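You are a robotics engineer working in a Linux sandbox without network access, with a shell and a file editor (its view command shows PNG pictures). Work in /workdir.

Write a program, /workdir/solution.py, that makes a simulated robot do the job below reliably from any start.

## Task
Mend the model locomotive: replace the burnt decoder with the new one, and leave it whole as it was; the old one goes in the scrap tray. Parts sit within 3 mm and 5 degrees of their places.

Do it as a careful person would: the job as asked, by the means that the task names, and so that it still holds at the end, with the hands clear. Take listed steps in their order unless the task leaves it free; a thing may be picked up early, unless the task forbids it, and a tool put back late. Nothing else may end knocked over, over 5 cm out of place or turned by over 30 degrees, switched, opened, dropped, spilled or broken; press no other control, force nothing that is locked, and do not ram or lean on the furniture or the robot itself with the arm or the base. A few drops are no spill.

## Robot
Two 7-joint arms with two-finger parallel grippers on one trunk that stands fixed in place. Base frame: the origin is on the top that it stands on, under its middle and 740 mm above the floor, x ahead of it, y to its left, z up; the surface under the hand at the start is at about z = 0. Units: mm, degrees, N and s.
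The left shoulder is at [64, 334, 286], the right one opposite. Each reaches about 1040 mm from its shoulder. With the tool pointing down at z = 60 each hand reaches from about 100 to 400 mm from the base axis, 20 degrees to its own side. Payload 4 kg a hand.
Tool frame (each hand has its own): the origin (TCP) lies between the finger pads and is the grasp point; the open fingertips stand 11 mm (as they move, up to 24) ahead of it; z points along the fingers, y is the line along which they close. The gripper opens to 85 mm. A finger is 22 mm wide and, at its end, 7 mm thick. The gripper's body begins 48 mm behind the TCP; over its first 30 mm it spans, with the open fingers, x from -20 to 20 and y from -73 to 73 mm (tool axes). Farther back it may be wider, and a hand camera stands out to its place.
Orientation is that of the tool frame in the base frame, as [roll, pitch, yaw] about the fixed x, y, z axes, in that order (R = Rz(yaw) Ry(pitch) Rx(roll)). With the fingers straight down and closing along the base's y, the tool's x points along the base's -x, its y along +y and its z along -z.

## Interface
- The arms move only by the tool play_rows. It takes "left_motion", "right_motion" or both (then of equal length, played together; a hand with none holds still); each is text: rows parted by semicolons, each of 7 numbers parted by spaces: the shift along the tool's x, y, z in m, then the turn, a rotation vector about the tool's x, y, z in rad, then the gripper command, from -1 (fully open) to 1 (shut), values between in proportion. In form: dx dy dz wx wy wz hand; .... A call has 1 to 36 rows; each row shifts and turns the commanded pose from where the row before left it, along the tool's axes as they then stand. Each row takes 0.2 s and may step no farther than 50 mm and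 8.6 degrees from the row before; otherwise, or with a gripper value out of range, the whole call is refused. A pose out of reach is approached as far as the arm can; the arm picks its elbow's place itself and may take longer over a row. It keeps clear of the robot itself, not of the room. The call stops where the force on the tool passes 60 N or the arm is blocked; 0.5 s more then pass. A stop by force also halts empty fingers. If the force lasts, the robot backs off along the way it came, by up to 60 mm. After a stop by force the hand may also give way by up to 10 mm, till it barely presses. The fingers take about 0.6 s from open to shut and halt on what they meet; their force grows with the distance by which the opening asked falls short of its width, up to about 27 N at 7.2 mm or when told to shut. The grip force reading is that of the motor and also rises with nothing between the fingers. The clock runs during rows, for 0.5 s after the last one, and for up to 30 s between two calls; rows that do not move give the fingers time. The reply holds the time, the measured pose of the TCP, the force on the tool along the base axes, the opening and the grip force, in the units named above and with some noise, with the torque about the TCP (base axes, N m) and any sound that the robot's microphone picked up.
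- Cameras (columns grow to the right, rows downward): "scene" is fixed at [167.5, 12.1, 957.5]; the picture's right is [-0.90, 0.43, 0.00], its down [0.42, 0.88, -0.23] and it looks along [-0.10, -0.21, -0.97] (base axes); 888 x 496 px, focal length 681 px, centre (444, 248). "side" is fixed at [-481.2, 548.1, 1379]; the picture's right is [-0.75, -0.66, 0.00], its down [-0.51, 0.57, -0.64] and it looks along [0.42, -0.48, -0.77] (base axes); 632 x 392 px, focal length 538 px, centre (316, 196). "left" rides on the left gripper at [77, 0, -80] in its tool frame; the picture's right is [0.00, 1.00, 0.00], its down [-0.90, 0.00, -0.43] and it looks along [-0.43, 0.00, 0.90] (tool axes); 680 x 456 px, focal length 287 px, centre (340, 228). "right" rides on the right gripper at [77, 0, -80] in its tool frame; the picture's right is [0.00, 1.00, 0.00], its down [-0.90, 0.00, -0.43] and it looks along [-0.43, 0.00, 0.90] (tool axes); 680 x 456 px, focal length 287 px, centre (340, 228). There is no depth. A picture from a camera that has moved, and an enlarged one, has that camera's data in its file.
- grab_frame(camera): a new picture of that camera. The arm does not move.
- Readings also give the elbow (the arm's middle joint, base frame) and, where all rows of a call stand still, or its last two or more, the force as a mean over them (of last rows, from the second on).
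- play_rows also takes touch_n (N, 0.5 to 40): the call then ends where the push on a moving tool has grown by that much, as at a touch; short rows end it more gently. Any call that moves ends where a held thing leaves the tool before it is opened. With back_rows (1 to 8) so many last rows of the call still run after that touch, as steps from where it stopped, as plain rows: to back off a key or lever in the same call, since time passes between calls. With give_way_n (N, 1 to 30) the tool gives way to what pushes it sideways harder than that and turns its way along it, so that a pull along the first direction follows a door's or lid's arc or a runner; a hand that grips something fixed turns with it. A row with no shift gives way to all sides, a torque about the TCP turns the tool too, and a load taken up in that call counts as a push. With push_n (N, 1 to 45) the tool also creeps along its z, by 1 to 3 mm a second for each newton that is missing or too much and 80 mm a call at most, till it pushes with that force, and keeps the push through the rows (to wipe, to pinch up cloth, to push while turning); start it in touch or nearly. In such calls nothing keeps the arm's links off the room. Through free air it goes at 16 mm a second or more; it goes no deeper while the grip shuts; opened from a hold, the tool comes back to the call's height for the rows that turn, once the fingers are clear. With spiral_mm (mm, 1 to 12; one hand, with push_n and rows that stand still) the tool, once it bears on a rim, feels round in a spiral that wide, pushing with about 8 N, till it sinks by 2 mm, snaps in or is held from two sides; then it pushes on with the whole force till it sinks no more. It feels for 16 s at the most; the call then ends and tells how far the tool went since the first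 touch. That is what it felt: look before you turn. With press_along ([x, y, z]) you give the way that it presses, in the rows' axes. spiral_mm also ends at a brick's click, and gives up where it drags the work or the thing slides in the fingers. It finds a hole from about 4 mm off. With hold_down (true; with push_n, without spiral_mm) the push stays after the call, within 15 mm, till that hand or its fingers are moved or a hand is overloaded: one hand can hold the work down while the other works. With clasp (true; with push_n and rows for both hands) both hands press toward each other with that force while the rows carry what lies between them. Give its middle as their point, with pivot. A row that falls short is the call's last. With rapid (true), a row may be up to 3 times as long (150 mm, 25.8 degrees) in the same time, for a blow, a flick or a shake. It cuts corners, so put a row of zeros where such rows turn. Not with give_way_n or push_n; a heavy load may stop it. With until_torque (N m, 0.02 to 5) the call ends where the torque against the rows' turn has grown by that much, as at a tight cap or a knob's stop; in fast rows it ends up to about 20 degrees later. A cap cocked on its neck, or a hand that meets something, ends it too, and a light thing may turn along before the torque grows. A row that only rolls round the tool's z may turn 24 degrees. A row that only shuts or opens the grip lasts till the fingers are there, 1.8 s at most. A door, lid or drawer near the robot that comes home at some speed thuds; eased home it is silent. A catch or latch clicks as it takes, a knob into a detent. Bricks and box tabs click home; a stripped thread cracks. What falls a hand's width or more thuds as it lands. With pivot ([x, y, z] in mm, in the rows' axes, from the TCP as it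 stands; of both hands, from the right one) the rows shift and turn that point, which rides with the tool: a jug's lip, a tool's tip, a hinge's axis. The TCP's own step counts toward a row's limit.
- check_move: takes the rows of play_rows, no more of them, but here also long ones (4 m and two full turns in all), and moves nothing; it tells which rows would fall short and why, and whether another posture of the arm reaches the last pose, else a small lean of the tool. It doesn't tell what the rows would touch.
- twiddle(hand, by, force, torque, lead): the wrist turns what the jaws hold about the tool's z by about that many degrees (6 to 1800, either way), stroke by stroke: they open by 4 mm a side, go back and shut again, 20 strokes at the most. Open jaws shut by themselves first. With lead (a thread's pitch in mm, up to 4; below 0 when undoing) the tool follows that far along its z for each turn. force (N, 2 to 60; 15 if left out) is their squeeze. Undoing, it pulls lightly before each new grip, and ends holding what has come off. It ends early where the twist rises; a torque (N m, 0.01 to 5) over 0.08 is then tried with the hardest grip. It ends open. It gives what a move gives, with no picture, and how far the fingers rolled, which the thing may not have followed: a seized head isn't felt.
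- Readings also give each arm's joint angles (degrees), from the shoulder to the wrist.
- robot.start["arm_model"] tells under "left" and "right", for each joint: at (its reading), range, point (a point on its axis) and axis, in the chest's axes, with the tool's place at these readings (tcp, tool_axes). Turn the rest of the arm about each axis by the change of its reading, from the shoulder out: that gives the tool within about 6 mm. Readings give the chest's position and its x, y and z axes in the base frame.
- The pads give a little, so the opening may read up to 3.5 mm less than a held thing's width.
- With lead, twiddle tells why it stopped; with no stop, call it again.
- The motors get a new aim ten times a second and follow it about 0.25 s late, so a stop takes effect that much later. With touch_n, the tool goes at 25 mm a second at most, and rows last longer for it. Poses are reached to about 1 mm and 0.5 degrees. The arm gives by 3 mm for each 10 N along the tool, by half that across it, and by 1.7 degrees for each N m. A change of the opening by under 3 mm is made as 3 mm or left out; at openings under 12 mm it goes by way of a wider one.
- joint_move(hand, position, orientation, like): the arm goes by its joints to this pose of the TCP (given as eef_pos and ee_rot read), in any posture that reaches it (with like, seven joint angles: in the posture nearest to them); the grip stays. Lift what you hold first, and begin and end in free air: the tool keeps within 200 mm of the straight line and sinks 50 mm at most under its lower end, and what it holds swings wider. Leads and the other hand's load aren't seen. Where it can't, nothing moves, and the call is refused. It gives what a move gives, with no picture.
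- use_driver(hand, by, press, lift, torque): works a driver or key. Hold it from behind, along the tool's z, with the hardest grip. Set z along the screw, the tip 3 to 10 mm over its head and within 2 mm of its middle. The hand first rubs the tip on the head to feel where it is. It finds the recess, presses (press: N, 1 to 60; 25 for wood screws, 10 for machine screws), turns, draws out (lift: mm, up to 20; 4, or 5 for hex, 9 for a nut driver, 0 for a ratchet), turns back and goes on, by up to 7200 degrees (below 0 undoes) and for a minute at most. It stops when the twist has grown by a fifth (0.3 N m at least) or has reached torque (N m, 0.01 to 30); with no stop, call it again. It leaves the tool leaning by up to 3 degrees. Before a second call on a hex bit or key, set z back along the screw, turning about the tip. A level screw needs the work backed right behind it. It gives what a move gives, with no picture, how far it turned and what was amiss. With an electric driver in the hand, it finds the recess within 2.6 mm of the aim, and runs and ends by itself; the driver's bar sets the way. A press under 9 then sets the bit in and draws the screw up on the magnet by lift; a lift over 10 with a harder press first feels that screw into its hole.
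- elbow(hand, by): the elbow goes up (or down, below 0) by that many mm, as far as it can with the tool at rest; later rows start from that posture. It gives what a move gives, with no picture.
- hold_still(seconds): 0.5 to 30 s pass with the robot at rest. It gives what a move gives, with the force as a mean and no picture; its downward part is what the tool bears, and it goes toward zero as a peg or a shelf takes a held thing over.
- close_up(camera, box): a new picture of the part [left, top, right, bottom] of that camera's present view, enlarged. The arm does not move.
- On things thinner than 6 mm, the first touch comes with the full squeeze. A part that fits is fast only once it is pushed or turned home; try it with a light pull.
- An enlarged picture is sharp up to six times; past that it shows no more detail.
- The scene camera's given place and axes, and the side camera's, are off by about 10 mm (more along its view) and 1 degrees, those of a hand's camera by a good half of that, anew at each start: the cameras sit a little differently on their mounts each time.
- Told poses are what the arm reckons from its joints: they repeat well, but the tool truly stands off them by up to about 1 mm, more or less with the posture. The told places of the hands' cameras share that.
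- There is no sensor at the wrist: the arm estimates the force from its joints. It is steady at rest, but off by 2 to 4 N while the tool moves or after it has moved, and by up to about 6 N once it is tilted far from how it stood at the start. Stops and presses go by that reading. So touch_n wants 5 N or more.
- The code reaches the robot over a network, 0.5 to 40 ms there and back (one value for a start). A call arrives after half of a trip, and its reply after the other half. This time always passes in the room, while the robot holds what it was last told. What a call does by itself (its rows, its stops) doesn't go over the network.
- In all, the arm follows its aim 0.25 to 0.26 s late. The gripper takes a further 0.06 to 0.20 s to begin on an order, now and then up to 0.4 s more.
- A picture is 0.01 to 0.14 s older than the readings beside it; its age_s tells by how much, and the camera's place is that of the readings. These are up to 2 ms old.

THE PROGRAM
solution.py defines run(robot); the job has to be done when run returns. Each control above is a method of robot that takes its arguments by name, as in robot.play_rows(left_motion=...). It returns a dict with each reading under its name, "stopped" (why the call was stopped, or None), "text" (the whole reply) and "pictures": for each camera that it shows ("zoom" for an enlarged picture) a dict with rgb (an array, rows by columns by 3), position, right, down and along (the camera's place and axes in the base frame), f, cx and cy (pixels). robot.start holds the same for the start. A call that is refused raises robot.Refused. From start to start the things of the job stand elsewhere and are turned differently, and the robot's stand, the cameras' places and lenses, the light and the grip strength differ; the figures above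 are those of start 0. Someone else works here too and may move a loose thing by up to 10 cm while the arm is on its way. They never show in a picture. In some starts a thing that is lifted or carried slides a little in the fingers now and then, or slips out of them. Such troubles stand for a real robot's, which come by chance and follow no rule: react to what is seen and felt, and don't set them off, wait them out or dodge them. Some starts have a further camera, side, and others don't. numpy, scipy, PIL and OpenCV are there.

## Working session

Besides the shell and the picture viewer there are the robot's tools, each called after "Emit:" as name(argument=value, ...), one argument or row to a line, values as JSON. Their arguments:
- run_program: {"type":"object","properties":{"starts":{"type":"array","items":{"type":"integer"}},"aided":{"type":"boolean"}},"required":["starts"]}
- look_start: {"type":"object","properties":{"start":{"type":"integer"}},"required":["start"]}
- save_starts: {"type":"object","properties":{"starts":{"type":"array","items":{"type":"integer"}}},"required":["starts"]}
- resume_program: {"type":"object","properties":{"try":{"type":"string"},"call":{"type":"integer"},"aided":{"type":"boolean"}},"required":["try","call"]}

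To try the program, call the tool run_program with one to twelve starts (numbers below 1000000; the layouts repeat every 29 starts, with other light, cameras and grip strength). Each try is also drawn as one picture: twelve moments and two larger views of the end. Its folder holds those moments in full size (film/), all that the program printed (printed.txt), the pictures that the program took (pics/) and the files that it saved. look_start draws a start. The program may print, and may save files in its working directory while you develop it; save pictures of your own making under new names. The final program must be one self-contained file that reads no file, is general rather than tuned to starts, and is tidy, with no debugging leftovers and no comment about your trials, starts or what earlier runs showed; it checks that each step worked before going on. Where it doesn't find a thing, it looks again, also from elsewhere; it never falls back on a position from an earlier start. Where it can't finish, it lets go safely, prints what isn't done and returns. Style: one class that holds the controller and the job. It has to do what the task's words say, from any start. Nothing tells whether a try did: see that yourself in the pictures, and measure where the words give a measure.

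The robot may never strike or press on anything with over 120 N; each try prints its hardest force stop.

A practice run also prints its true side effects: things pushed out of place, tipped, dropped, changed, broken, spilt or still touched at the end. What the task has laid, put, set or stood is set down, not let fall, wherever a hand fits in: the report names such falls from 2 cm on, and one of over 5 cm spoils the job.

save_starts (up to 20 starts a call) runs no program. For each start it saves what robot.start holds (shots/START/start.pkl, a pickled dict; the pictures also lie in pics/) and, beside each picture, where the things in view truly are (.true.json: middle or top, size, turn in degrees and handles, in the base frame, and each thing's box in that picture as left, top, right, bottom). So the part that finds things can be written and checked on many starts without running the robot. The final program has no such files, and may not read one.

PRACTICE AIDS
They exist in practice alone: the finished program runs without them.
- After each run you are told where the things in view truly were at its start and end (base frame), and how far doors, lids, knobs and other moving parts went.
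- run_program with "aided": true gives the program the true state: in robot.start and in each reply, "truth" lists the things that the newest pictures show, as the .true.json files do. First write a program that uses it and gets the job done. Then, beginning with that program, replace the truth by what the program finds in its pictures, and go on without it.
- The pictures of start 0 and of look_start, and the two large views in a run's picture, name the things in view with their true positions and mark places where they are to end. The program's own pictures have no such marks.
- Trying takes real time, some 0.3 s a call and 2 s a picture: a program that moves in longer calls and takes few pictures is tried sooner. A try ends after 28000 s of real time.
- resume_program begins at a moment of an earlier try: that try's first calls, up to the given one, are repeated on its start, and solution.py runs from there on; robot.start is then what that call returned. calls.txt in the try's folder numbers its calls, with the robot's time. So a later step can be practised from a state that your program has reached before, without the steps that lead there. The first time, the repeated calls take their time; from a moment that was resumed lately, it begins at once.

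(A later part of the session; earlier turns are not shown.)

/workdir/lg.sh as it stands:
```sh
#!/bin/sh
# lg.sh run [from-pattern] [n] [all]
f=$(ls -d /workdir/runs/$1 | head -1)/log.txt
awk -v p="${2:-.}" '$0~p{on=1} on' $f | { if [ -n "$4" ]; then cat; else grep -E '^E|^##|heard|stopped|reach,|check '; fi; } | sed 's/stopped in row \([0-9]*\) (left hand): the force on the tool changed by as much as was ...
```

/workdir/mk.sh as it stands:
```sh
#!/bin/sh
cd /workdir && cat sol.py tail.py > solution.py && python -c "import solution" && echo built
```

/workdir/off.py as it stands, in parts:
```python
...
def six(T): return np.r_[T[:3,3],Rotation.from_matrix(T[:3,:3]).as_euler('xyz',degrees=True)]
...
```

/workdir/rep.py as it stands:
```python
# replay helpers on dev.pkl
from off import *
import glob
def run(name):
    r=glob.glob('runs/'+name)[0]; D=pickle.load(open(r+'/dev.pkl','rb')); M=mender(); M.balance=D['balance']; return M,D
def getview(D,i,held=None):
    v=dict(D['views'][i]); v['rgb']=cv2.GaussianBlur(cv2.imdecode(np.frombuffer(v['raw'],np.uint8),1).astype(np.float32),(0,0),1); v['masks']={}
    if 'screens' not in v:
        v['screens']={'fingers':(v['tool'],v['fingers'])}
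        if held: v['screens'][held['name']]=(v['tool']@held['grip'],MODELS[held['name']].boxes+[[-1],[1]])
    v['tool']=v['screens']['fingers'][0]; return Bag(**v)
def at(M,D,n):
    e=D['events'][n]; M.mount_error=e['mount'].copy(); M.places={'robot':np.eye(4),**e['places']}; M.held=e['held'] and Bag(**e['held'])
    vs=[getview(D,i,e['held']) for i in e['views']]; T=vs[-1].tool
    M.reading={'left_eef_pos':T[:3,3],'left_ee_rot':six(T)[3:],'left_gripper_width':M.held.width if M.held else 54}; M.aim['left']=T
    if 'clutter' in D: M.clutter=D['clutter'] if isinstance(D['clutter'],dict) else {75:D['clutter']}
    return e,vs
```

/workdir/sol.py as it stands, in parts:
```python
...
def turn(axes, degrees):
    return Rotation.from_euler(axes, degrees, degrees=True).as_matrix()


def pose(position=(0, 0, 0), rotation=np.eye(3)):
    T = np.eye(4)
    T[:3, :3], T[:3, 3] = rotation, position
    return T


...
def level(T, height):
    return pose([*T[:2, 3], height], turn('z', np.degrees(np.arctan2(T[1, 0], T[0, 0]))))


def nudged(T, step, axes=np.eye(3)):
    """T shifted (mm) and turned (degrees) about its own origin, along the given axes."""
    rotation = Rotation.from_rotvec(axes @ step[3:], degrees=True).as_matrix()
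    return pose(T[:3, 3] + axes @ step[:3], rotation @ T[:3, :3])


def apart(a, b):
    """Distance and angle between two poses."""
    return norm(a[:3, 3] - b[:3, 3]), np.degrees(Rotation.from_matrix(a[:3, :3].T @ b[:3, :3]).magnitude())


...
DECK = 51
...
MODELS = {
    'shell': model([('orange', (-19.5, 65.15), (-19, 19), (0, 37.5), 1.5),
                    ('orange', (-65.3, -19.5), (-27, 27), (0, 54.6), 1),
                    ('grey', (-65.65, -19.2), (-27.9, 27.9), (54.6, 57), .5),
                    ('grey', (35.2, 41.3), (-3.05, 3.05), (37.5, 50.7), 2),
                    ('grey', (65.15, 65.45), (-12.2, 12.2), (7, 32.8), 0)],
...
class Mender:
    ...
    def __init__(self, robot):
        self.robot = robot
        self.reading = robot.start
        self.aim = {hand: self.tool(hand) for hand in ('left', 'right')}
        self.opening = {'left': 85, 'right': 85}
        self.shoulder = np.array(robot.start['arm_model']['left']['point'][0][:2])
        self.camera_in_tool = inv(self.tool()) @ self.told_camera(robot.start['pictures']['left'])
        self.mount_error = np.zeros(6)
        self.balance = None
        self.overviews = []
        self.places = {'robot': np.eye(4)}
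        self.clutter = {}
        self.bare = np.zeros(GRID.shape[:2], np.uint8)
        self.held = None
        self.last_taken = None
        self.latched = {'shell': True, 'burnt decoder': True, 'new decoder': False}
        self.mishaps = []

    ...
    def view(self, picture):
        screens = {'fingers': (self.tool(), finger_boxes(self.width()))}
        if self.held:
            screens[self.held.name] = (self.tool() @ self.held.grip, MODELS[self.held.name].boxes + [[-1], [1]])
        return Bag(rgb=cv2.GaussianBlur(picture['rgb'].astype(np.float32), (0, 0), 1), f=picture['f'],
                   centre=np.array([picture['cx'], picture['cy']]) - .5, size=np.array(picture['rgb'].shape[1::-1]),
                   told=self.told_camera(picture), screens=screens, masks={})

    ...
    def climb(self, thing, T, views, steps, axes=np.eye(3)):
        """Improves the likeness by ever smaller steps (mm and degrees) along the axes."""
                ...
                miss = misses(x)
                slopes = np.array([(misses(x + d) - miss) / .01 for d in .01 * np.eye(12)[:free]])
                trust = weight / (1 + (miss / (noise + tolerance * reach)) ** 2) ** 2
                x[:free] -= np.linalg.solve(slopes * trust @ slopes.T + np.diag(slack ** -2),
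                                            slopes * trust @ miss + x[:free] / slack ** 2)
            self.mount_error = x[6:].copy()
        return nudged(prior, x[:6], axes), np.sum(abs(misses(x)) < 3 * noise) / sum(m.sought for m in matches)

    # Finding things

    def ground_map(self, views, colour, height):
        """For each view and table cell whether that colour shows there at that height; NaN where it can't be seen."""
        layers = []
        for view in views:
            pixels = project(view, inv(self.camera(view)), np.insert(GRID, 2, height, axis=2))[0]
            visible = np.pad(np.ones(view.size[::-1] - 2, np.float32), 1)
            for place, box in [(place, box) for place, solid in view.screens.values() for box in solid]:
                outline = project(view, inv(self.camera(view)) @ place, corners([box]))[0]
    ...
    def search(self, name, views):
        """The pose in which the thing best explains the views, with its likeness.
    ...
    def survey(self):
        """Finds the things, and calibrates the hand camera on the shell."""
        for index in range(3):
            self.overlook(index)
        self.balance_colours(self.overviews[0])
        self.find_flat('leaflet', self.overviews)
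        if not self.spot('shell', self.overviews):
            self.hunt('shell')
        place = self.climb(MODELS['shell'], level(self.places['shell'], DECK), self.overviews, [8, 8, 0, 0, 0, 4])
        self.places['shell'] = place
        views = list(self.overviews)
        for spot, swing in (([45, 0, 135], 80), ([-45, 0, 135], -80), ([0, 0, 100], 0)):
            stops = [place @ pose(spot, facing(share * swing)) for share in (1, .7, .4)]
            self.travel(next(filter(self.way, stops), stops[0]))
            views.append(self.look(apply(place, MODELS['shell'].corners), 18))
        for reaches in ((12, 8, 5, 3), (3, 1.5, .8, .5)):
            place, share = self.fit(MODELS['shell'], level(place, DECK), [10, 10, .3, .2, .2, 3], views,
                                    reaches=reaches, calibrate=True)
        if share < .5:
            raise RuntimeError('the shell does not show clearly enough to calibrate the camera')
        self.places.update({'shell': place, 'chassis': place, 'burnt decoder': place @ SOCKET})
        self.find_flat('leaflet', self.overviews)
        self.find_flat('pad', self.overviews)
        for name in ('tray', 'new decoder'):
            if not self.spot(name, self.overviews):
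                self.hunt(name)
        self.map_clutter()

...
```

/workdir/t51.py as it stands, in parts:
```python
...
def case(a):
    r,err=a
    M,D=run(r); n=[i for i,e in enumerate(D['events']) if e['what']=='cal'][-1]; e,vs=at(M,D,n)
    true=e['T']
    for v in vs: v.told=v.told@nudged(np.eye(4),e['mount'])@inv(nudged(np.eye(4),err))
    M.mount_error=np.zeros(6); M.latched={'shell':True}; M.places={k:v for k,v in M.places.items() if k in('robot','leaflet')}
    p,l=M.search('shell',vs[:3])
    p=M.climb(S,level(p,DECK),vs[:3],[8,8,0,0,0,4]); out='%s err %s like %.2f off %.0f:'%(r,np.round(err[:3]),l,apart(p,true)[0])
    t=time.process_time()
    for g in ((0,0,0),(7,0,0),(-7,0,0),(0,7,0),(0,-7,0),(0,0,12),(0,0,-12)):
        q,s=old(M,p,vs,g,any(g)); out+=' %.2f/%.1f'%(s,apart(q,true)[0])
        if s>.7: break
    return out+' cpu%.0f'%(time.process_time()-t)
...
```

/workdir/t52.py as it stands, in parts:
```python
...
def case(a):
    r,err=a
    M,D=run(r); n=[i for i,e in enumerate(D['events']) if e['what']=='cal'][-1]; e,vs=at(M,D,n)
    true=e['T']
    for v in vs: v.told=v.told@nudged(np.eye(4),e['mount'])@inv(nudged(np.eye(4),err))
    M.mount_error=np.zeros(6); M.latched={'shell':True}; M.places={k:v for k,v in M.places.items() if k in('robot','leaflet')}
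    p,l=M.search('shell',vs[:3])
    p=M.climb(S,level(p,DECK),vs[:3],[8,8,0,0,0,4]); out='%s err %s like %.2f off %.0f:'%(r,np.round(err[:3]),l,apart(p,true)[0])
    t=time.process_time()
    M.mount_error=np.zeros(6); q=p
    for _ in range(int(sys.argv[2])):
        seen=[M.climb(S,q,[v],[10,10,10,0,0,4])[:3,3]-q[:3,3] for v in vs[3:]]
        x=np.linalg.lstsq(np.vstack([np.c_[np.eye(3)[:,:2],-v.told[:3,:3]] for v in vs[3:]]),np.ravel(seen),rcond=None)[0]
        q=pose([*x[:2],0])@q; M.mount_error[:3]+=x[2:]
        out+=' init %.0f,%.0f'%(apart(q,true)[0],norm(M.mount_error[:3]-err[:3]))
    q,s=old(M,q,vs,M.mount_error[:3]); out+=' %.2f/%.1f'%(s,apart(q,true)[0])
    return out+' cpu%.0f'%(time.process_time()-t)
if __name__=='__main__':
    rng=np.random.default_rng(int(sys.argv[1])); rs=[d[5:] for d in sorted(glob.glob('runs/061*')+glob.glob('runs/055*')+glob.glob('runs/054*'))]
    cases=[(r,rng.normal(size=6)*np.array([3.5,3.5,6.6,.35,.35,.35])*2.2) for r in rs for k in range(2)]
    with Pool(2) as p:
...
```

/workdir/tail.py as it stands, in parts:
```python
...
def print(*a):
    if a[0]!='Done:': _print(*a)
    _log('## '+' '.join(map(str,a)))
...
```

```bash
cd /workdir && python - <<'E'
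s=open('sol.py').read()
def rep(old,new):
    global s
    assert s.count(old)==1,(s.count(old),old)
    s=s.replace(old,new)
rep('''        views = list(self.overviews)
        for spot, swing in''','''        views = []
        for spot, swing in''')
rep('''        for reaches in ((12, 8, 5, 3), (3, 1.5, .8, .5)):
            place, share = self.fit(MODELS['shell'], level(place, DECK), [10, 10, .3, .2, .2, 3], views,
                                    reaches=reaches, calibrate=True)
        if share < .5:
            raise RuntimeError('the shell does not show clearly enough to calibrate the camera')
''','''        place = self.calibrate(place, views)
''')
rep('''    # Finding things
''','''    def calibrate(self, place, views):
        """Finds the error in the camera's mounting from close views of the shell on the chassis; gives its pose.

        A first guess comes from how the shell seems to shift as the hand turns.
        """
        shell = MODELS['shell']
        shifts = [self.climb(shell, place, [view], [10, 10, 10, 0, 0, 4])[:3, 3] - place[:3, 3] for view in views]
        causes = np.vstack([np.c_[np.eye(3)[:, :2], -view.told[:3, :3]] for view in views])
        guess = np.linalg.solve(causes.T @ causes + np.diag([0, 0, .05, .05, .05]), causes.T @ np.ravel(shifts))
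        place = pose([*guess[:2], 0]) @ place
        self.mount_error = self.mount_error + [*guess[2:], 0, 0, 0]
        for reaches in ((12, 8, 5, 3), (3, 1.5, .8, .5)):
            place, share = self.fit(shell, level(place, DECK), [10, 10, .3, .2, .2, 3], self.overviews + views,
                                    reaches=reaches, calibrate=True)
        if share < .65:
            self.mount_error = np.zeros(6)
            raise RuntimeError('the shell does not show clearly enough to calibrate the camera')
        return place

    # Finding things
''')
open('sol.py','w').write(s)
s=open('t51.py').read()
i=s.index("    for g in ((0,0,0)"); j=s.index("    return out+")
s=s[:i]+'''    M.overviews=vs[:3]; f=M.fit
    def fit(*a,**k):
        r=f(*a,**k); M.last=r; return r
    M.fit=fit
    try: M.calibrate(p,vs[3:])
    except RuntimeError: pass
    q,s=M.last; out+=' %.2f/%.1f'%(s,apart(q,true)[0])
'''+s[j:]
s=s.replace("glob.glob('runs/061*')+glob.glob('runs/055*')+glob.glob('runs/054*')","glob.glob('runs/061*')+glob.glob('runs/05[2-5]*')").replace("range(2)]","range(int(sys.argv[2]))]")
open('t52.py','w').write(s)
E
head -5 off.py; ./mk.sh; timeout 575 python t52.py 2 2 > t52.txt; awk '{split($(NF-1),a,"/"); if(a[1]<.78||a[2]>.5) print; else c++} END{print c,"good"}' t52.txt
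```

```text
# offline harness on the collected pictures
import sys, time, pickle, numpy as np, cv2
from dat import load, truth, RUNS
from sol import *
def six(T): return np.r_[T[:3,3],Rotation.from_matrix(T[:3,:3]).as_euler('xyz',degrees=True)]
built
052_start211 err [-8.  6. 30.] like 0.54 off 44: 0.37/45.2 cpu1
052_start213 err [-14.   9.  15.] like 0.54 off 42: 0.31/46.2 cpu1
052_start213 err [ 1.  8. 34.] like 0.56 off 61: 0.34/46.1 cpu1
77 good
```

```bash
cd /workdir && cat > t53.py <<'E'
from rep import *
import warnings,sys; warnings.simplefilter('ignore')
S=MODELS['shell']
for r,err in (('052_start211',[-8,6,30]),('052_start213',[-14,9,15]),('052_start213',[1,8,34]),('052_start213',[-9,6,10])):
    err=np.r_[err,0,0,0.]
    M,D=run(r); n=[i for i,e in enumerate(D['events']) if e['what']=='cal'][-1]; e,vs=at(M,D,n)
    true=e['T']
    for v in vs: v.told=v.told@nudged(np.eye(4),e['mount'])@inv(nudged(np.eye(4),err))
    M.mount_error=np.zeros(6); M.latched={'shell':True}; M.places={k:v for k,v in M.places.items() if k in('robot','leaflet')}
    p,l=M.search('shell',vs[:3]); print(r,err[:3],six(p).round(0),round(l,2))
    p=M.climb(S,level(p,DECK),vs[:3],[8,8,0,0,0,4]); print('  climbed',six(p).round(0),[six(M.climb(S,p,[v],[10,10,10,0,0,4]))[[0,1,2,5]].round(0).tolist() for v in vs[3:]])
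E
python t53.py
```

```text
052_start211 [-8.  6. 30.] [ 168. -235.   27.   -3.    0.  -91.] 0.71
  climbed [ 168. -237.   51.    0.    0.  -89.] [[193.0, -227.0, 68.0, -90.0], [168.0, -222.0, 56.0, -89.0], [168.0, -237.0, 74.0, -86.0]]
052_start213 [-14.   9.  15.] [ 169. -234.   55.    3.   -0.  -91.] 0.7
  climbed [ 169. -234.   51.    0.    0.  -91.] [[189.0, -234.0, 51.0, -93.0], [169.0, -219.0, 41.0, -87.0], [169.0, -234.0, 61.0, -92.0]]
052_start213 [ 1.  8. 34.] [ 187. -288.    5.    2.   -6.   92.] 0.59
  climbed [ 187. -284.   51.    0.    0.   94.] [[197.0, -254.0, 71.0, 86.0], [177.0, -274.0, 41.0, 94.0], [184.0, -287.0, 88.0, 96.0]]
052_start213 [-9.  6. 10.] [ 174. -230.   51.    3.   -1.  -91.] 0.76
  climbed [ 172. -226.   51.    0.    0.  -90.] [[182.0, -226.0, 41.0, -94.0], [172.0, -216.0, 51.0, -89.0], [172.0, -228.0, 58.0, -90.0]]
```

```bash
cd /workdir && python - <<'E'
s=open('sol.py').read()
i=s.index("    def calibrate(self, place, views):"); j=s.index("    # Finding things")
s=s[:i]+'''    def calibrate(self, prior, views):
        """Finds the error in the camera's mounting from close views of the shell on the chassis; gives its pose.

        A first guess comes from how the shell seems to shift as the hand turns.
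        """
        shell = MODELS['shell']
        causes = np.vstack([np.c_[np.eye(3)[:, :2], -view.told[:3, :3]] for view in views])
        for place in (prior, prior @ pose([35, 0, 0], turn('z', 180))):
            self.mount_error = np.zeros(6)
            shifts = [self.climb(shell, place, [view], [10, 10, 10, 0, 0, 4])[:3, 3] - place[:3, 3] for view in views]
            guess = np.linalg.solve(causes.T @ causes + np.diag([0, 0, .05, .05, .05]), causes.T @ np.ravel(shifts))
            place, self.mount_error[:3] = pose([*guess[:2], 0]) @ place, guess[2:]
            for reaches in ((12, 8, 5, 3), (3, 1.5, .8, .5)):
                place, share = self.fit(shell, level(place, DECK), [10, 10, .3, .2, .2, 3], self.overviews + views,
                                        reaches=reaches, calibrate=True)
            if share > .65:
                return place
        self.mount_error = np.zeros(6)
        raise RuntimeError('the shell does not show clearly enough to calibrate the camera')

'''+s[j:]
open('sol.py','w').write(s)
E
./mk.sh; timeout 575 python t52.py 2 2 > t52.txt; awk '{split($(NF-1),a,"/"); if(a[1]<.78||a[2]>.5) print; else c++} END{print c,"good"}' t52.txt; grep "off [4-9][0-9]" t52.txt
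```

```text
built
80 good
052_start211 err [-8.  6. 30.] like 0.54 off 44: 0.88/0.0 cpu2
052_start213 err [-14.   9.  15.] like 0.54 off 42: 0.86/0.0 cpu2
052_start213 err [ 1.  8. 34.] like 0.56 off 61: 0.86/0.0 cpu2
```

```bash
cd /workdir; cp sol.py sol_g.py; awk 'length>120' sol.py
```

```text
(no output)
```

Emit:
run_program(
  starts=[247,248,249,250,251,252,253,254],
  aided=true,
)

```text
start 247: the program ran to its end; ended at 899 s after 561 calls; force stops 0; side effects: none; picture: runs/062_start247/film.png
truly, at the start (base frame, mm): new decoder middle [98.0, -66.0, 10.0], turned 88.0 degrees; locomotive shell middle [180.0, -219.0, 79.0], turned -90.0 degrees; scrap top [70.0, -163.0, 4.0], turned -99.0 degrees; locomotive leaflet middle [406.0, -173.0, 133.0], turned -89.0 degrees; locomotive chassis middle [180.0, -220.0, 46.0], turned -90.0 degrees
truly, at the end (base frame, mm): new decoder middle [284.0, -25.0, 10.0], turned -170.0 degrees; locomotive shell middle [143.0, 29.0, 29.0], turned 0.0 degrees; burnt decoder middle [72.0, -164.0, 14.0], turned -128.0 degrees; scrap top [70.0, -163.0, 4.0], turned -99.0 degrees; antistatic pad middle [160.0, -55.0, 6.0], turned -90.0 degrees; blue plug middle [178.0, 80.0, 7.0], turned -90.0 degrees; blue plug middle [178.0, 138.0, 7.0], turned -90.0 degrees; locomotive leaflet middle [411.0, -173.0, 133.0], turned -90.0 degrees; locomotive chassis middle [180.0, -220.0, 46.0], turned -90.0 degrees; scrap tray middle [70.0, -163.0, 11.0], turned -99.0 degrees; blue lead middle [65.0, 109.0, 3.0]; yellow plug middle [176.0, 204.0, 7.0], turned -90.0 degrees; yellow plug middle [176.0, 262.0, 7.0], turned -90.0 degrees; yellow lead middle [65.0, 233.0, 3.0]; red plug middle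 [176.0, 328.0, 7.0], turned -90.0 degrees; wiring chart middle [482.0, 294.0, 145.0], turned -90.0 degrees
Setback: the new decoder is not where it was
Setback: the new decoder could not be turned the right way
Setback: the arm fell short of its aim
Setback: the arm fell short of its aim
Setback: stopped in row 29 (left hand): the held thing left the tool; the commanded pose is now the measured one
n play
    self.reading = self.ask('play_rows', **{hand + '_motion': self.rows(batch, hand, openings)}, **options)
                   ~~~~~~~~^^^^^^^^^^^^^^^^^^^^^^^^^^^^^^^^^^^^^^^^^^^^^^^^^^^^^^^^^^^^^^^^^^^^^^^^^^^^^^^^
  File "solution.py", line 309, in ask
    reply = getattr(self.robot, control)(**arguments)
  File "solution.py", line 1387, in call
    if _tm.time()-s.t0>1700: raise TimeoutError('watchdog')
                             ^^^^^^^^^^^^^^^^^^^^^^^^^^^^^^
TimeoutError: watchdog

calls 562 checks 196 pics 95 sim 899 real 1700 cpu 369

start 248: the program ran to its end; ended at 340 s after 231 calls; force stops 0; side effects: none; picture: runs/062_start248/film.png
truly, at the start (base frame, mm): new decoder middle [134.0, -8.0, 8.0], turned -116.0 degrees; locomotive shell middle [180.0, -219.0, 79.0], turned -90.0 degrees; scrap top [66.0, -175.0, 4.0], turned -88.0 degrees; locomotive leaflet middle [355.0, -241.0, 133.0], turned -98.0 degrees; locomotive chassis middle [180.0, -220.0, 46.0], turned -90.0 degrees; antistatic pad middle [176.0, -34.0, 6.0], turned -76.0 degrees; wiring chart middle [469.0, 295.0, 145.0], turned -90.0 degrees; blue plug middle [178.0, 80.0, 7.0], turned -90.0 degrees
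truly, at the end (base frame, mm): new decoder middle [180.0, -242.0, 64.0], turned -90.0 degrees; locomotive shell middle [180.0, -221.0, 79.0], turned -91.0 degrees; burnt decoder middle [68.0, -176.0, 14.0], turned -147.0 degrees; scrap top [66.0, -175.0, 4.0], turned -87.0 degrees; locomotive chassis middle [180.0, -221.0, 46.0], turned -90.0 degrees; locomotive leaflet middle [355.0, -241.0, 133.0], turned -98.0 degrees; scrap tray middle [66.0, -175.0, 11.0], turned -87.0 degrees; antistatic pad middle [176.0, -34.0, 6.0], turned -76.0 degrees; blue plug middle [178.0, 80.0, 7.0], turned -90.0 degrees
calls 231 checks 71 pics 47 sim 340 real 661 cpu 103

start 249: the program ran to its end; ended at 286 s after 198 calls; force stops 0; side effects: none; picture: runs/062_start249/film.png
truly, at the start (base frame, mm): new decoder middle [257.0, -197.0, 10.0], turned -23.0 degrees; locomotive shell middle [180.0, -219.0, 79.0], turned -90.0 degrees; scrap top [68.0, -171.0, 4.0], turned -131.0 degrees; locomotive leaflet middle [400.0, -289.0, 133.0], turned -88.0 degrees; locomotive chassis middle [180.0, -220.0, 46.0], turned -90.0 degrees; scrap tray middle [68.0, -171.0, 11.0], turned -131.0 degrees; antistatic pad middle [160.0, -55.0, 6.0], turned -90.0 degrees; blue plug middle [178.0, 80.0, 7.0], turned -90.0 degrees
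truly, at the end (base frame, mm): new decoder middle [180.0, -239.0, 64.0], turned -90.0 degrees; locomotive shell middle [180.0, -219.0, 79.0], turned -90.0 degrees; burnt decoder middle [68.0, -172.0, 14.0], turned -41.0 degrees; scrap top [68.0, -171.0, 4.0], turned -131.0 degrees; locomotive chassis middle [180.0, -220.0, 46.0], turned -90.0 degrees; antistatic pad middle [160.0, -55.0, 6.0], turned -90.0 degrees; scrap tray middle [68.0, -171.0, 11.0], turned -131.0 degrees; locomotive leaflet middle [400.0, -289.0, 133.0], turned -88.0 degrees; blue plug middle [178.0, 80.0, 7.0], turned -90.0 degrees
calls 198 checks 58 pics 42 sim 286 real 578 cpu 82

start 250: the program ran to its end; ended at 422 s after 289 calls; force stops 0; side effects: none; picture: runs/062_start250/film.png
truly, at the start (base frame, mm): new decoder middle [244.0, -42.0, 10.0], turned -99.0 degrees; locomotive shell middle [180.0, -219.0, 79.0], turned -90.0 degrees; scrap top [75.0, -176.0, 4.0], turned 55.0 degrees; locomotive leaflet middle [412.0, -280.0, 133.0], turned -86.0 degrees; locomotive chassis middle [180.0, -220.0, 46.0], turned -90.0 degrees; wiring chart middle [469.0, 295.0, 145.0], turned -90.0 degrees
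truly, at the end (base frame, mm): new decoder middle [180.0, -241.0, 64.0], turned -90.0 degrees; locomotive shell middle [180.0, -220.0, 79.0], turned -90.0 degrees; burnt decoder middle [76.0, -177.0, 14.0], turned -155.0 degrees; scrap top [75.0, -176.0, 4.0], turned 55.0 degrees; locomotive chassis middle [180.0, -221.0, 46.0], turned -90.0 degrees; antistatic pad middle [160.0, -55.0, 6.0], turned -90.0 degrees; scrap tray middle [75.0, -176.0, 11.0], turned 55.0 degrees; locomotive leaflet middle [412.0, -280.0, 133.0], turned -86.0 degrees; blue plug middle [178.0, 80.0, 7.0], turned -90.0 degrees
Setback: the new decoder is not where it was
calls 289 checks 96 pics 59 sim 422 real 818 cpu 138

start 251: the program ran to its end; ended at 341 s after 247 calls; force stops 0; side effects: none; picture: runs/062_start251/film.png
truly, at the start (base frame, mm): new decoder middle [151.0, -94.0, 15.0], turned 57.0 degrees; locomotive shell middle [180.0, -219.0, 79.0], turned -90.0 degrees; scrap top [92.0, -195.0, 4.0], turned 175.0 degrees; locomotive leaflet middle [403.0, -278.0, 133.0], turned -85.0 degrees; locomotive chassis middle [180.0, -220.0, 46.0], turned -90.0 degrees; antistatic pad middle [160.0, -53.0, 6.0], turned -90.0 degrees; blue plug middle [178.0, 80.0, 7.0], turned -90.0 degrees
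truly, at the end (base frame, mm): new decoder middle [180.0, -240.0, 64.0], turned -89.0 degrees; locomotive shell middle [180.0, -219.0, 79.0], turned -89.0 degrees; burnt decoder middle [94.0, -196.0, 14.0], turned -64.0 degrees; scrap top [92.0, -195.0, 4.0], turned 175.0 degrees; locomotive chassis middle [180.0, -220.0, 46.0], turned -89.0 degrees; scrap tray middle [92.0, -195.0, 11.0], turned 175.0 degrees; antistatic pad middle [161.0, -51.0, 6.0], turned -90.0 degrees; locomotive leaflet middle [403.0, -278.0, 133.0], turned -85.0 degrees; blue plug middle [178.0, 80.0, 7.0], turned -90.0 degrees
Setback: the fingers met something beside the shell
Setback: the shell is not where it was
calls 247 checks 76 pics 53 sim 341 real 659 cpu 102

start 252: the program ran to its end; ended at 369 s after 259 calls; force stops 0; side effects: none; picture: runs/062_start252/film.png
truly, at the start (base frame, mm): new decoder middle [220.0, -34.0, 10.0], turned -7.0 degrees; locomotive shell middle [180.0, -219.0, 79.0], turned -90.0 degrees; scrap top [80.0, -215.0, 4.0], turned -22.0 degrees; locomotive leaflet middle [405.0, -231.0, 133.0], turned -82.0 degrees; wiring chart middle [469.0, 295.0, 145.0], turned -90.0 degrees
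truly, at the end (base frame, mm): new decoder middle [180.0, -241.0, 64.0], turned -90.0 degrees; locomotive shell middle [181.0, -220.0, 79.0], turned -91.0 degrees; burnt decoder middle [85.0, -207.0, 14.0], turned 36.0 degrees; scrap top [80.0, -215.0, 4.0], turned -22.0 degrees; locomotive chassis middle [181.0, -220.0, 46.0], turned -90.0 degrees; locomotive leaflet middle [405.0, -231.0, 133.0], turned -82.0 degrees; antistatic pad middle [160.0, -55.0, 6.0], turned -90.0 degrees; scrap tray middle [80.0, -215.0, 11.0], turned -22.0 degrees; blue plug middle [178.0, 80.0, 7.0], turned -90.0 degrees
Setback: the new decoder is not where it was
calls 259 checks 79 pics 53 sim 369 real 735 cpu 110

start 253: the program ran to its end; ended at 328 s after 219 calls; force stops 0; side effects: none; picture: runs/062_start253/film.png
truly, at the start (base frame, mm): new decoder middle [236.0, -132.0, 10.0], turned 66.0 degrees; locomotive shell middle [180.0, -219.0, 79.0], turned -90.0 degrees; scrap top [65.0, -125.0, 4.0], turned 98.0 degrees; locomotive chassis middle [180.0, -220.0, 46.0], turned -90.0 degrees; locomotive leaflet middle [407.0, -174.0, 133.0], turned -86.0 degrees; scrap tray middle [65.0, -125.0, 11.0], turned 98.0 degrees; wiring chart middle [469.0, 295.0, 145.0], turned -90.0 degrees
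truly, at the end (base frame, mm): new decoder middle [180.0, -240.0, 64.0], turned -90.0 degrees; locomotive shell middle [180.0, -219.0, 79.0], turned -90.0 degrees; burnt decoder middle [67.0, -126.0, 14.0], turned -82.0 degrees; scrap top [65.0, -125.0, 4.0], turned 98.0 degrees; locomotive chassis middle [180.0, -220.0, 46.0], turned -90.0 degrees; locomotive leaflet middle [407.0, -174.0, 133.0], turned -86.0 degrees; antistatic pad middle [160.0, -55.0, 6.0], turned -90.0 degrees; scrap tray middle [65.0, -125.0, 11.0], turned 98.0 degrees; blue plug middle [178.0, 80.0, 7.0], turned -90.0 degrees
Setback: the fingers met something beside the new decoder
calls 219 checks 64 pics 46 sim 328 real 627 cpu 96

start 254: the program ran to its end; ended at 285 s after 203 calls; force stops 0; side effects: none; picture: runs/062_start254/film.png
truly, at the start (base frame, mm): new decoder middle [258.0, -261.0, 10.0], turned -153.0 degrees; locomotive shell middle [180.0, -220.0, 79.0], turned -90.0 degrees; scrap top [63.0, -139.0, 4.0], turned 158.0 degrees; locomotive leaflet middle [415.0, -234.0, 133.0], turned -95.0 degrees; locomotive chassis middle [180.0, -220.0, 46.0], turned -90.0 degrees; scrap tray middle [63.0, -139.0, 11.0], turned 158.0 degrees; wiring chart middle [469.0, 295.0, 145.0], turned -90.0 degrees; antistatic pad middle [160.0, -55.0, 6.0], turned -90.0 degrees
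truly, at the end (base frame, mm): new decoder middle [180.0, -240.0, 64.0], turned -90.0 degrees; locomotive shell middle [180.0, -219.0, 79.0], turned -90.0 degrees; burnt decoder middle [65.0, -139.0, 14.0], turned -83.0 degrees; scrap top [63.0, -139.0, 4.0], turned 158.0 degrees; locomotive chassis middle [180.0, -219.0, 46.0], turned -90.0 degrees; antistatic pad middle [160.0, -55.0, 6.0], turned -90.0 degrees; scrap tray middle [63.0, -139.0, 11.0], turned 158.0 degrees; locomotive leaflet middle [415.0, -234.0, 133.0], turned -95.0 degrees; blue plug middle [179.0, 80.0, 7.0], turned -90.0 degrees
calls 203 checks 58 pics 42 sim 285 real 548 cpu 71
```

```bash
cd /workdir && ./lg.sh '062_start247' 'Done: putting the burnt' 120 | grep -v -E "^E[0-9]+ track|checks$" | cut -c1-150 | head -75
```

```text
## Done: putting the burnt in the scrap tray
E21 search new [98.2 -67.0 10.4 -0.1 -0.4 87.4] v[21, 22] like 0.86 cpu 3 tr[98, -66, 10] y88.0 t0
## pick new w30 tool [98 -67 32 -180 -0 -3]
## Setback: the new is not where it was
E23 search new [45.0 -78.1 8.9 179.0 1.3 91.3] v[24, 25] like 0.45 cpu 9 tr[46, -77, 10] y90.0 t180
E24 search new [44.2 -79.9 8.0 38.8 0.8 94] v[26, 27, 28] like 0.46 cpu 14 tr[46, -77, 10] y90.0 t180
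E25 search new [45.6 -78.6 11.1 179.5 0.0 90.6] v[29, 30] like 0.75 cpu 11 tr[46, -77, 10] y90.0 t180
## pick new w18 tool [46 -85 29 -179 20 -89]
E28 grip new [45.5 -77.8 39.9 180.0 0.5 90.4] v[33] in hand [-0.2 -0.4 20.0 179.9 -20.2 -179.9] tr[45, -78, 40] y90.0 t180
E29 grip new [86.9 -69.2 47.1 -179.9 0.4 89.8] v[34] in hand [0.4 0.1 19.1 179.8 -20.7 -179.3] tr[87, -68, 47] y90.0 t179
E30 search new [87.8 -68.7 10.5 -178.6 0.0 90.4] v[35, 36] like 0.81 cpu 4 tr[88, -68, 10] y91.0 t180
## pick new w18 tool [88 -75 29 178 20 -90]
E33 grip new [87.2 -69.2 40.9 -179.3 1.2 91.4] v[39] in hand [0.5 0.4 19.1 -179.8 -21.3 179.4] tr[88, -68, 40] y91.0 t180
E34 grip new [0.5 -100.7 44.0 -179.9 -0.5 75.2] v[40] in hand [1.3 -0.3 20.1 -179.5 -20.7 179.3] tr[1, -99, 43] y75.0 t178
E35 search new [0.8 -100.1 11.2 179.3 -0.4 74.5] v[41, 42] like 0.72 cpu 11 tr[1, -99, 10] y74.0 t180
## pick new w18 tool [-1 -106 29 -179 20 -105]
E38 grip new [1.1 -100.1 40.4 179.4 0.9 74.4] v[45] in hand [0.2 -0.3 20.0 -179.9 -20.4 -180] tr[1, -99, 40] y75.0 t180
244   check row 9 (row 9: the arm would meet the other arm; short by 0.0 mm and 3.0 degrees ALT
245   check row 11 (row 11: the arm would meet the other arm; short by 0.0 mm and 3.0 degrees ALT
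E39 grip new [255.2 5.5 46.0 -180.0 -0.2 75.2] v[46] in hand [0.3 -0.2 20.1 -179.9 -20.4 -180] tr[255, 7, 46] y75.0 t179
E40 search new [255.2 5.7 10.4 -179.8 0.2 75.5] v[47, 48] like 0.80 cpu 4 tr[255, 7, 10] y75.0 t180
## pick new w18 tool [252 -8 25 -180 -50 75]
E43 grip new [255.0 6.2 39.8 -179.9 0.0 75.3] v[51] in hand [-2.0 0.1 20.1 -179.8 -50.1 -0.1] tr[255, 7, 40] y75.0 t180
E44 grip new [-5.3 -132.8 48.0 17.1 87.5 18] v[52] in hand [-3.4 -1.4 22.8 178.3 -52.3 1.1] tr[-7, -131, 48] y1.0 t89
## Setback: the new could not be turned the right way
293   t468 p6 [-24.3 -129.6 300.9] [-179.3 37.6 179.7] F[1.0 0.2 1.9] w24.7  left hand out of reach, approached as far as the arm can: row 6 (row 6: t
## Setback: the arm fell short of its aim
E45 search new [-9.8 -132.0 16.2 -151.0 89.3 -151.9] v[53, 54] like 0.79 cpu 8 tr[-10, -131, 15] y-1.0 t90
## pick new w18 tool [8 -132 28 -179 -51 179]
E48 grip new [-14.6 -133.0 44.7 -177.4 71.0 -178.6] v[57] in hand [3.7 -0.9 25.5 0.5 -58.2 180] tr[-9, -132, 45] y-75.0 t90
E49 grip new [88.9 -44.3 49.4 19.1 90.0 3.9] v[58] in hand [3.5 -0.9 25.3 0.5 -58.3 180] tr[94, -44, 52] y-14.0 t71
E50 search new [98.4 -46.5 15.6 -175.1 89.1 169.1] v[59, 60] like 0.78 cpu 6 tr[99, -45, 15] y-15.0 t90
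## pick new w18 tool [116 -51 27 -180 -51 164]
E53 grip new [92.0 -43.3 44.2 177.8 72.1 162.8] v[63] in hand [4.8 0.7 24.6 -0.3 -58.6 179.8] tr[96, -45, 44] y146.0 t91
E54 grip new [87.5 -69.4 50.6 61.7 89.8 31.6] v[64] in hand [4.5 -1.1 24.3 0.0 -58.6 179.6] tr[91, -70, 52] y-31.0 t73
E55 search new [95.9 -72.7 15.5 -66.3 89.7 -95.3] v[65, 66] like 0.66 cpu 7 tr[96, -71, 15] y150.0 t90
## pick new w18 tool [112 -81 32 -180 -50 151]
E58 grip new [91.8 -70.4 45.5 -179.0 72.7 150.7] v[69] in hand [2.1 -0.5 27.2 0.7 -58.2 179.6] tr[96, -72, 45] y176.0 t90
E59 grip new [56.0 -76.4 49.3 -137.2 89.5 -151.9] v[70] in hand [1.9 -1.1 27.4 0.8 -58.2 179.5] tr[60, -76, 50] y-16.0 t73
E60 search new [64.3 -78.1 16.1 -151.0 88.7 -164.9] v[71, 72] like 0.76 cpu 7 tr[65, -77, 15] y165.0 t90
## pick new w18 tool [82 -82 28 -179 -51 165]
E63 grip new [58.9 -78.0 44.1 179.3 72.6 164.1] v[75] in hand [4.4 -0.7 24.7 -0.0 -58.4 -179.9] tr[63, -78, 44] y85.0 t90
434   check row 7, 8 (row 7: the arm would meet the other arm; short by 51.0 mm and 0.0 degrees
435   check row 9, 10, 11, 12 (row 9: joint 6, 7 at its end (1 is at the shoulder); short by 1.0 mm and 5.0 degrees
E64 grip new [33.1 106.4 49.0 99.5 89.7 114] v[76] in hand [3.6 -1.1 26.9 0.3 -58.5 -180] tr[37, 109, 50] y15.0 t72
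441   t695 p2 [50.9 111.1 66.9] [179.7 -31.5 -165] F[-1.8 -1.4 2.4] w18.0  left hand out of reach, approached as far as the arm can: row 1 (row 1: joi
## Setback: the arm fell short of its aim
443   check row 2, 3, 4, 5, 6, 7 (row 2: joint 4 at its end (1 is at the shoulder); short by 14.0 mm and 27.0 degrees
E65 search new [93.6 108.2 15.8 -98.8 89.8 -98.9] v[77, 78] like 0.73 cpu 8 tr[94, 110, 15] y0.0 t90
459   check row 1, 2 (row 1: joint 4 at its end (1 is at the shoulder); short by 12.0 mm and 25.0 degrees ALT
## pick new w18 tool [106 108 32 180 30 -0]
E68 grip new [92.7 108.2 44.3 176.0 89.4 175.9] v[81] in hand [-3.3 0.7 20.8 -0.4 -59.8 0.3] tr[94, 109, 44] y87.0 t90
E69 grip new [88.4 -43.3 48.6 160.0 89.6 145.1] v[82] in hand [-3.1 0.7 20.9 -0.4 -59.9 0.3] tr[90, -43, 49] y21.0 t90
E70 search new [90.5 -44.2 16.0 -167.3 88.3 178.1] v[83, 84] like 0.80 cpu 8 tr[91, -43, 15] y-15.0 t90
494   check row 7, 8, 12, 13 (row 7: joint 4 at its end (1 is at the shoulder); short by 11.0 mm and 10.0 degrees
495   check row 7 (row 7: joint 4 at its end (1 is at the shoulder); short by 5.0 mm and 4.0 degrees ALT
## pick new w18 tool [106 -48 30 180 42 -15]
E73 grip new [89.9 -43.6 45.0 -178.5 88.9 166.5] v[87] in hand [-3.5 -0.4 21.0 0.4 -50.3 -0.2] tr[91, -44, 45] y-119.0 t90
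509   check row 4, 5, 9, 10 (row 4: joint 4 at its end (1 is at the shoulder); short by 12.0 mm and 11.0 degrees
513   t801 p29 [228.7 -59.2 60.6] [179.5 -50.5 30.2] F[2.6 1.5 4.6] w0.0  hardest press of base, trunk or arm so far: 53 N | stopped in row 29 (left h
## Setback: stopped in row 29 (left hand): the held thing left the tool
E74 search new [283.8 -29.5 8.0 42.4 2.3 -172.2] v[88, 89, 90] like 0.59 cpu 16 tr[284, -25, 10] y-170.0 t180
E75 search new [283.7 -26.2 11.0 179.3 -0.5 -169.2] v[91, 92] like 0.73 cpu 11 tr[284, -25, 10] y-170.0 t180
539   check row 8, 9, 10, 11, 12, 13 (row 8: joint 4 at its end (1 is at the shoulder); short by 64.0 mm and 28.0 degrees ALT
540   check row 10, 11, 12, 13, 14 (row 10: joint 4 at its end (1 is at the shoulder); short by 5.0 mm and 23.0 degrees ALT
## pick new w18 tool [270 -29 26 -179 -50 10]
## n play
```

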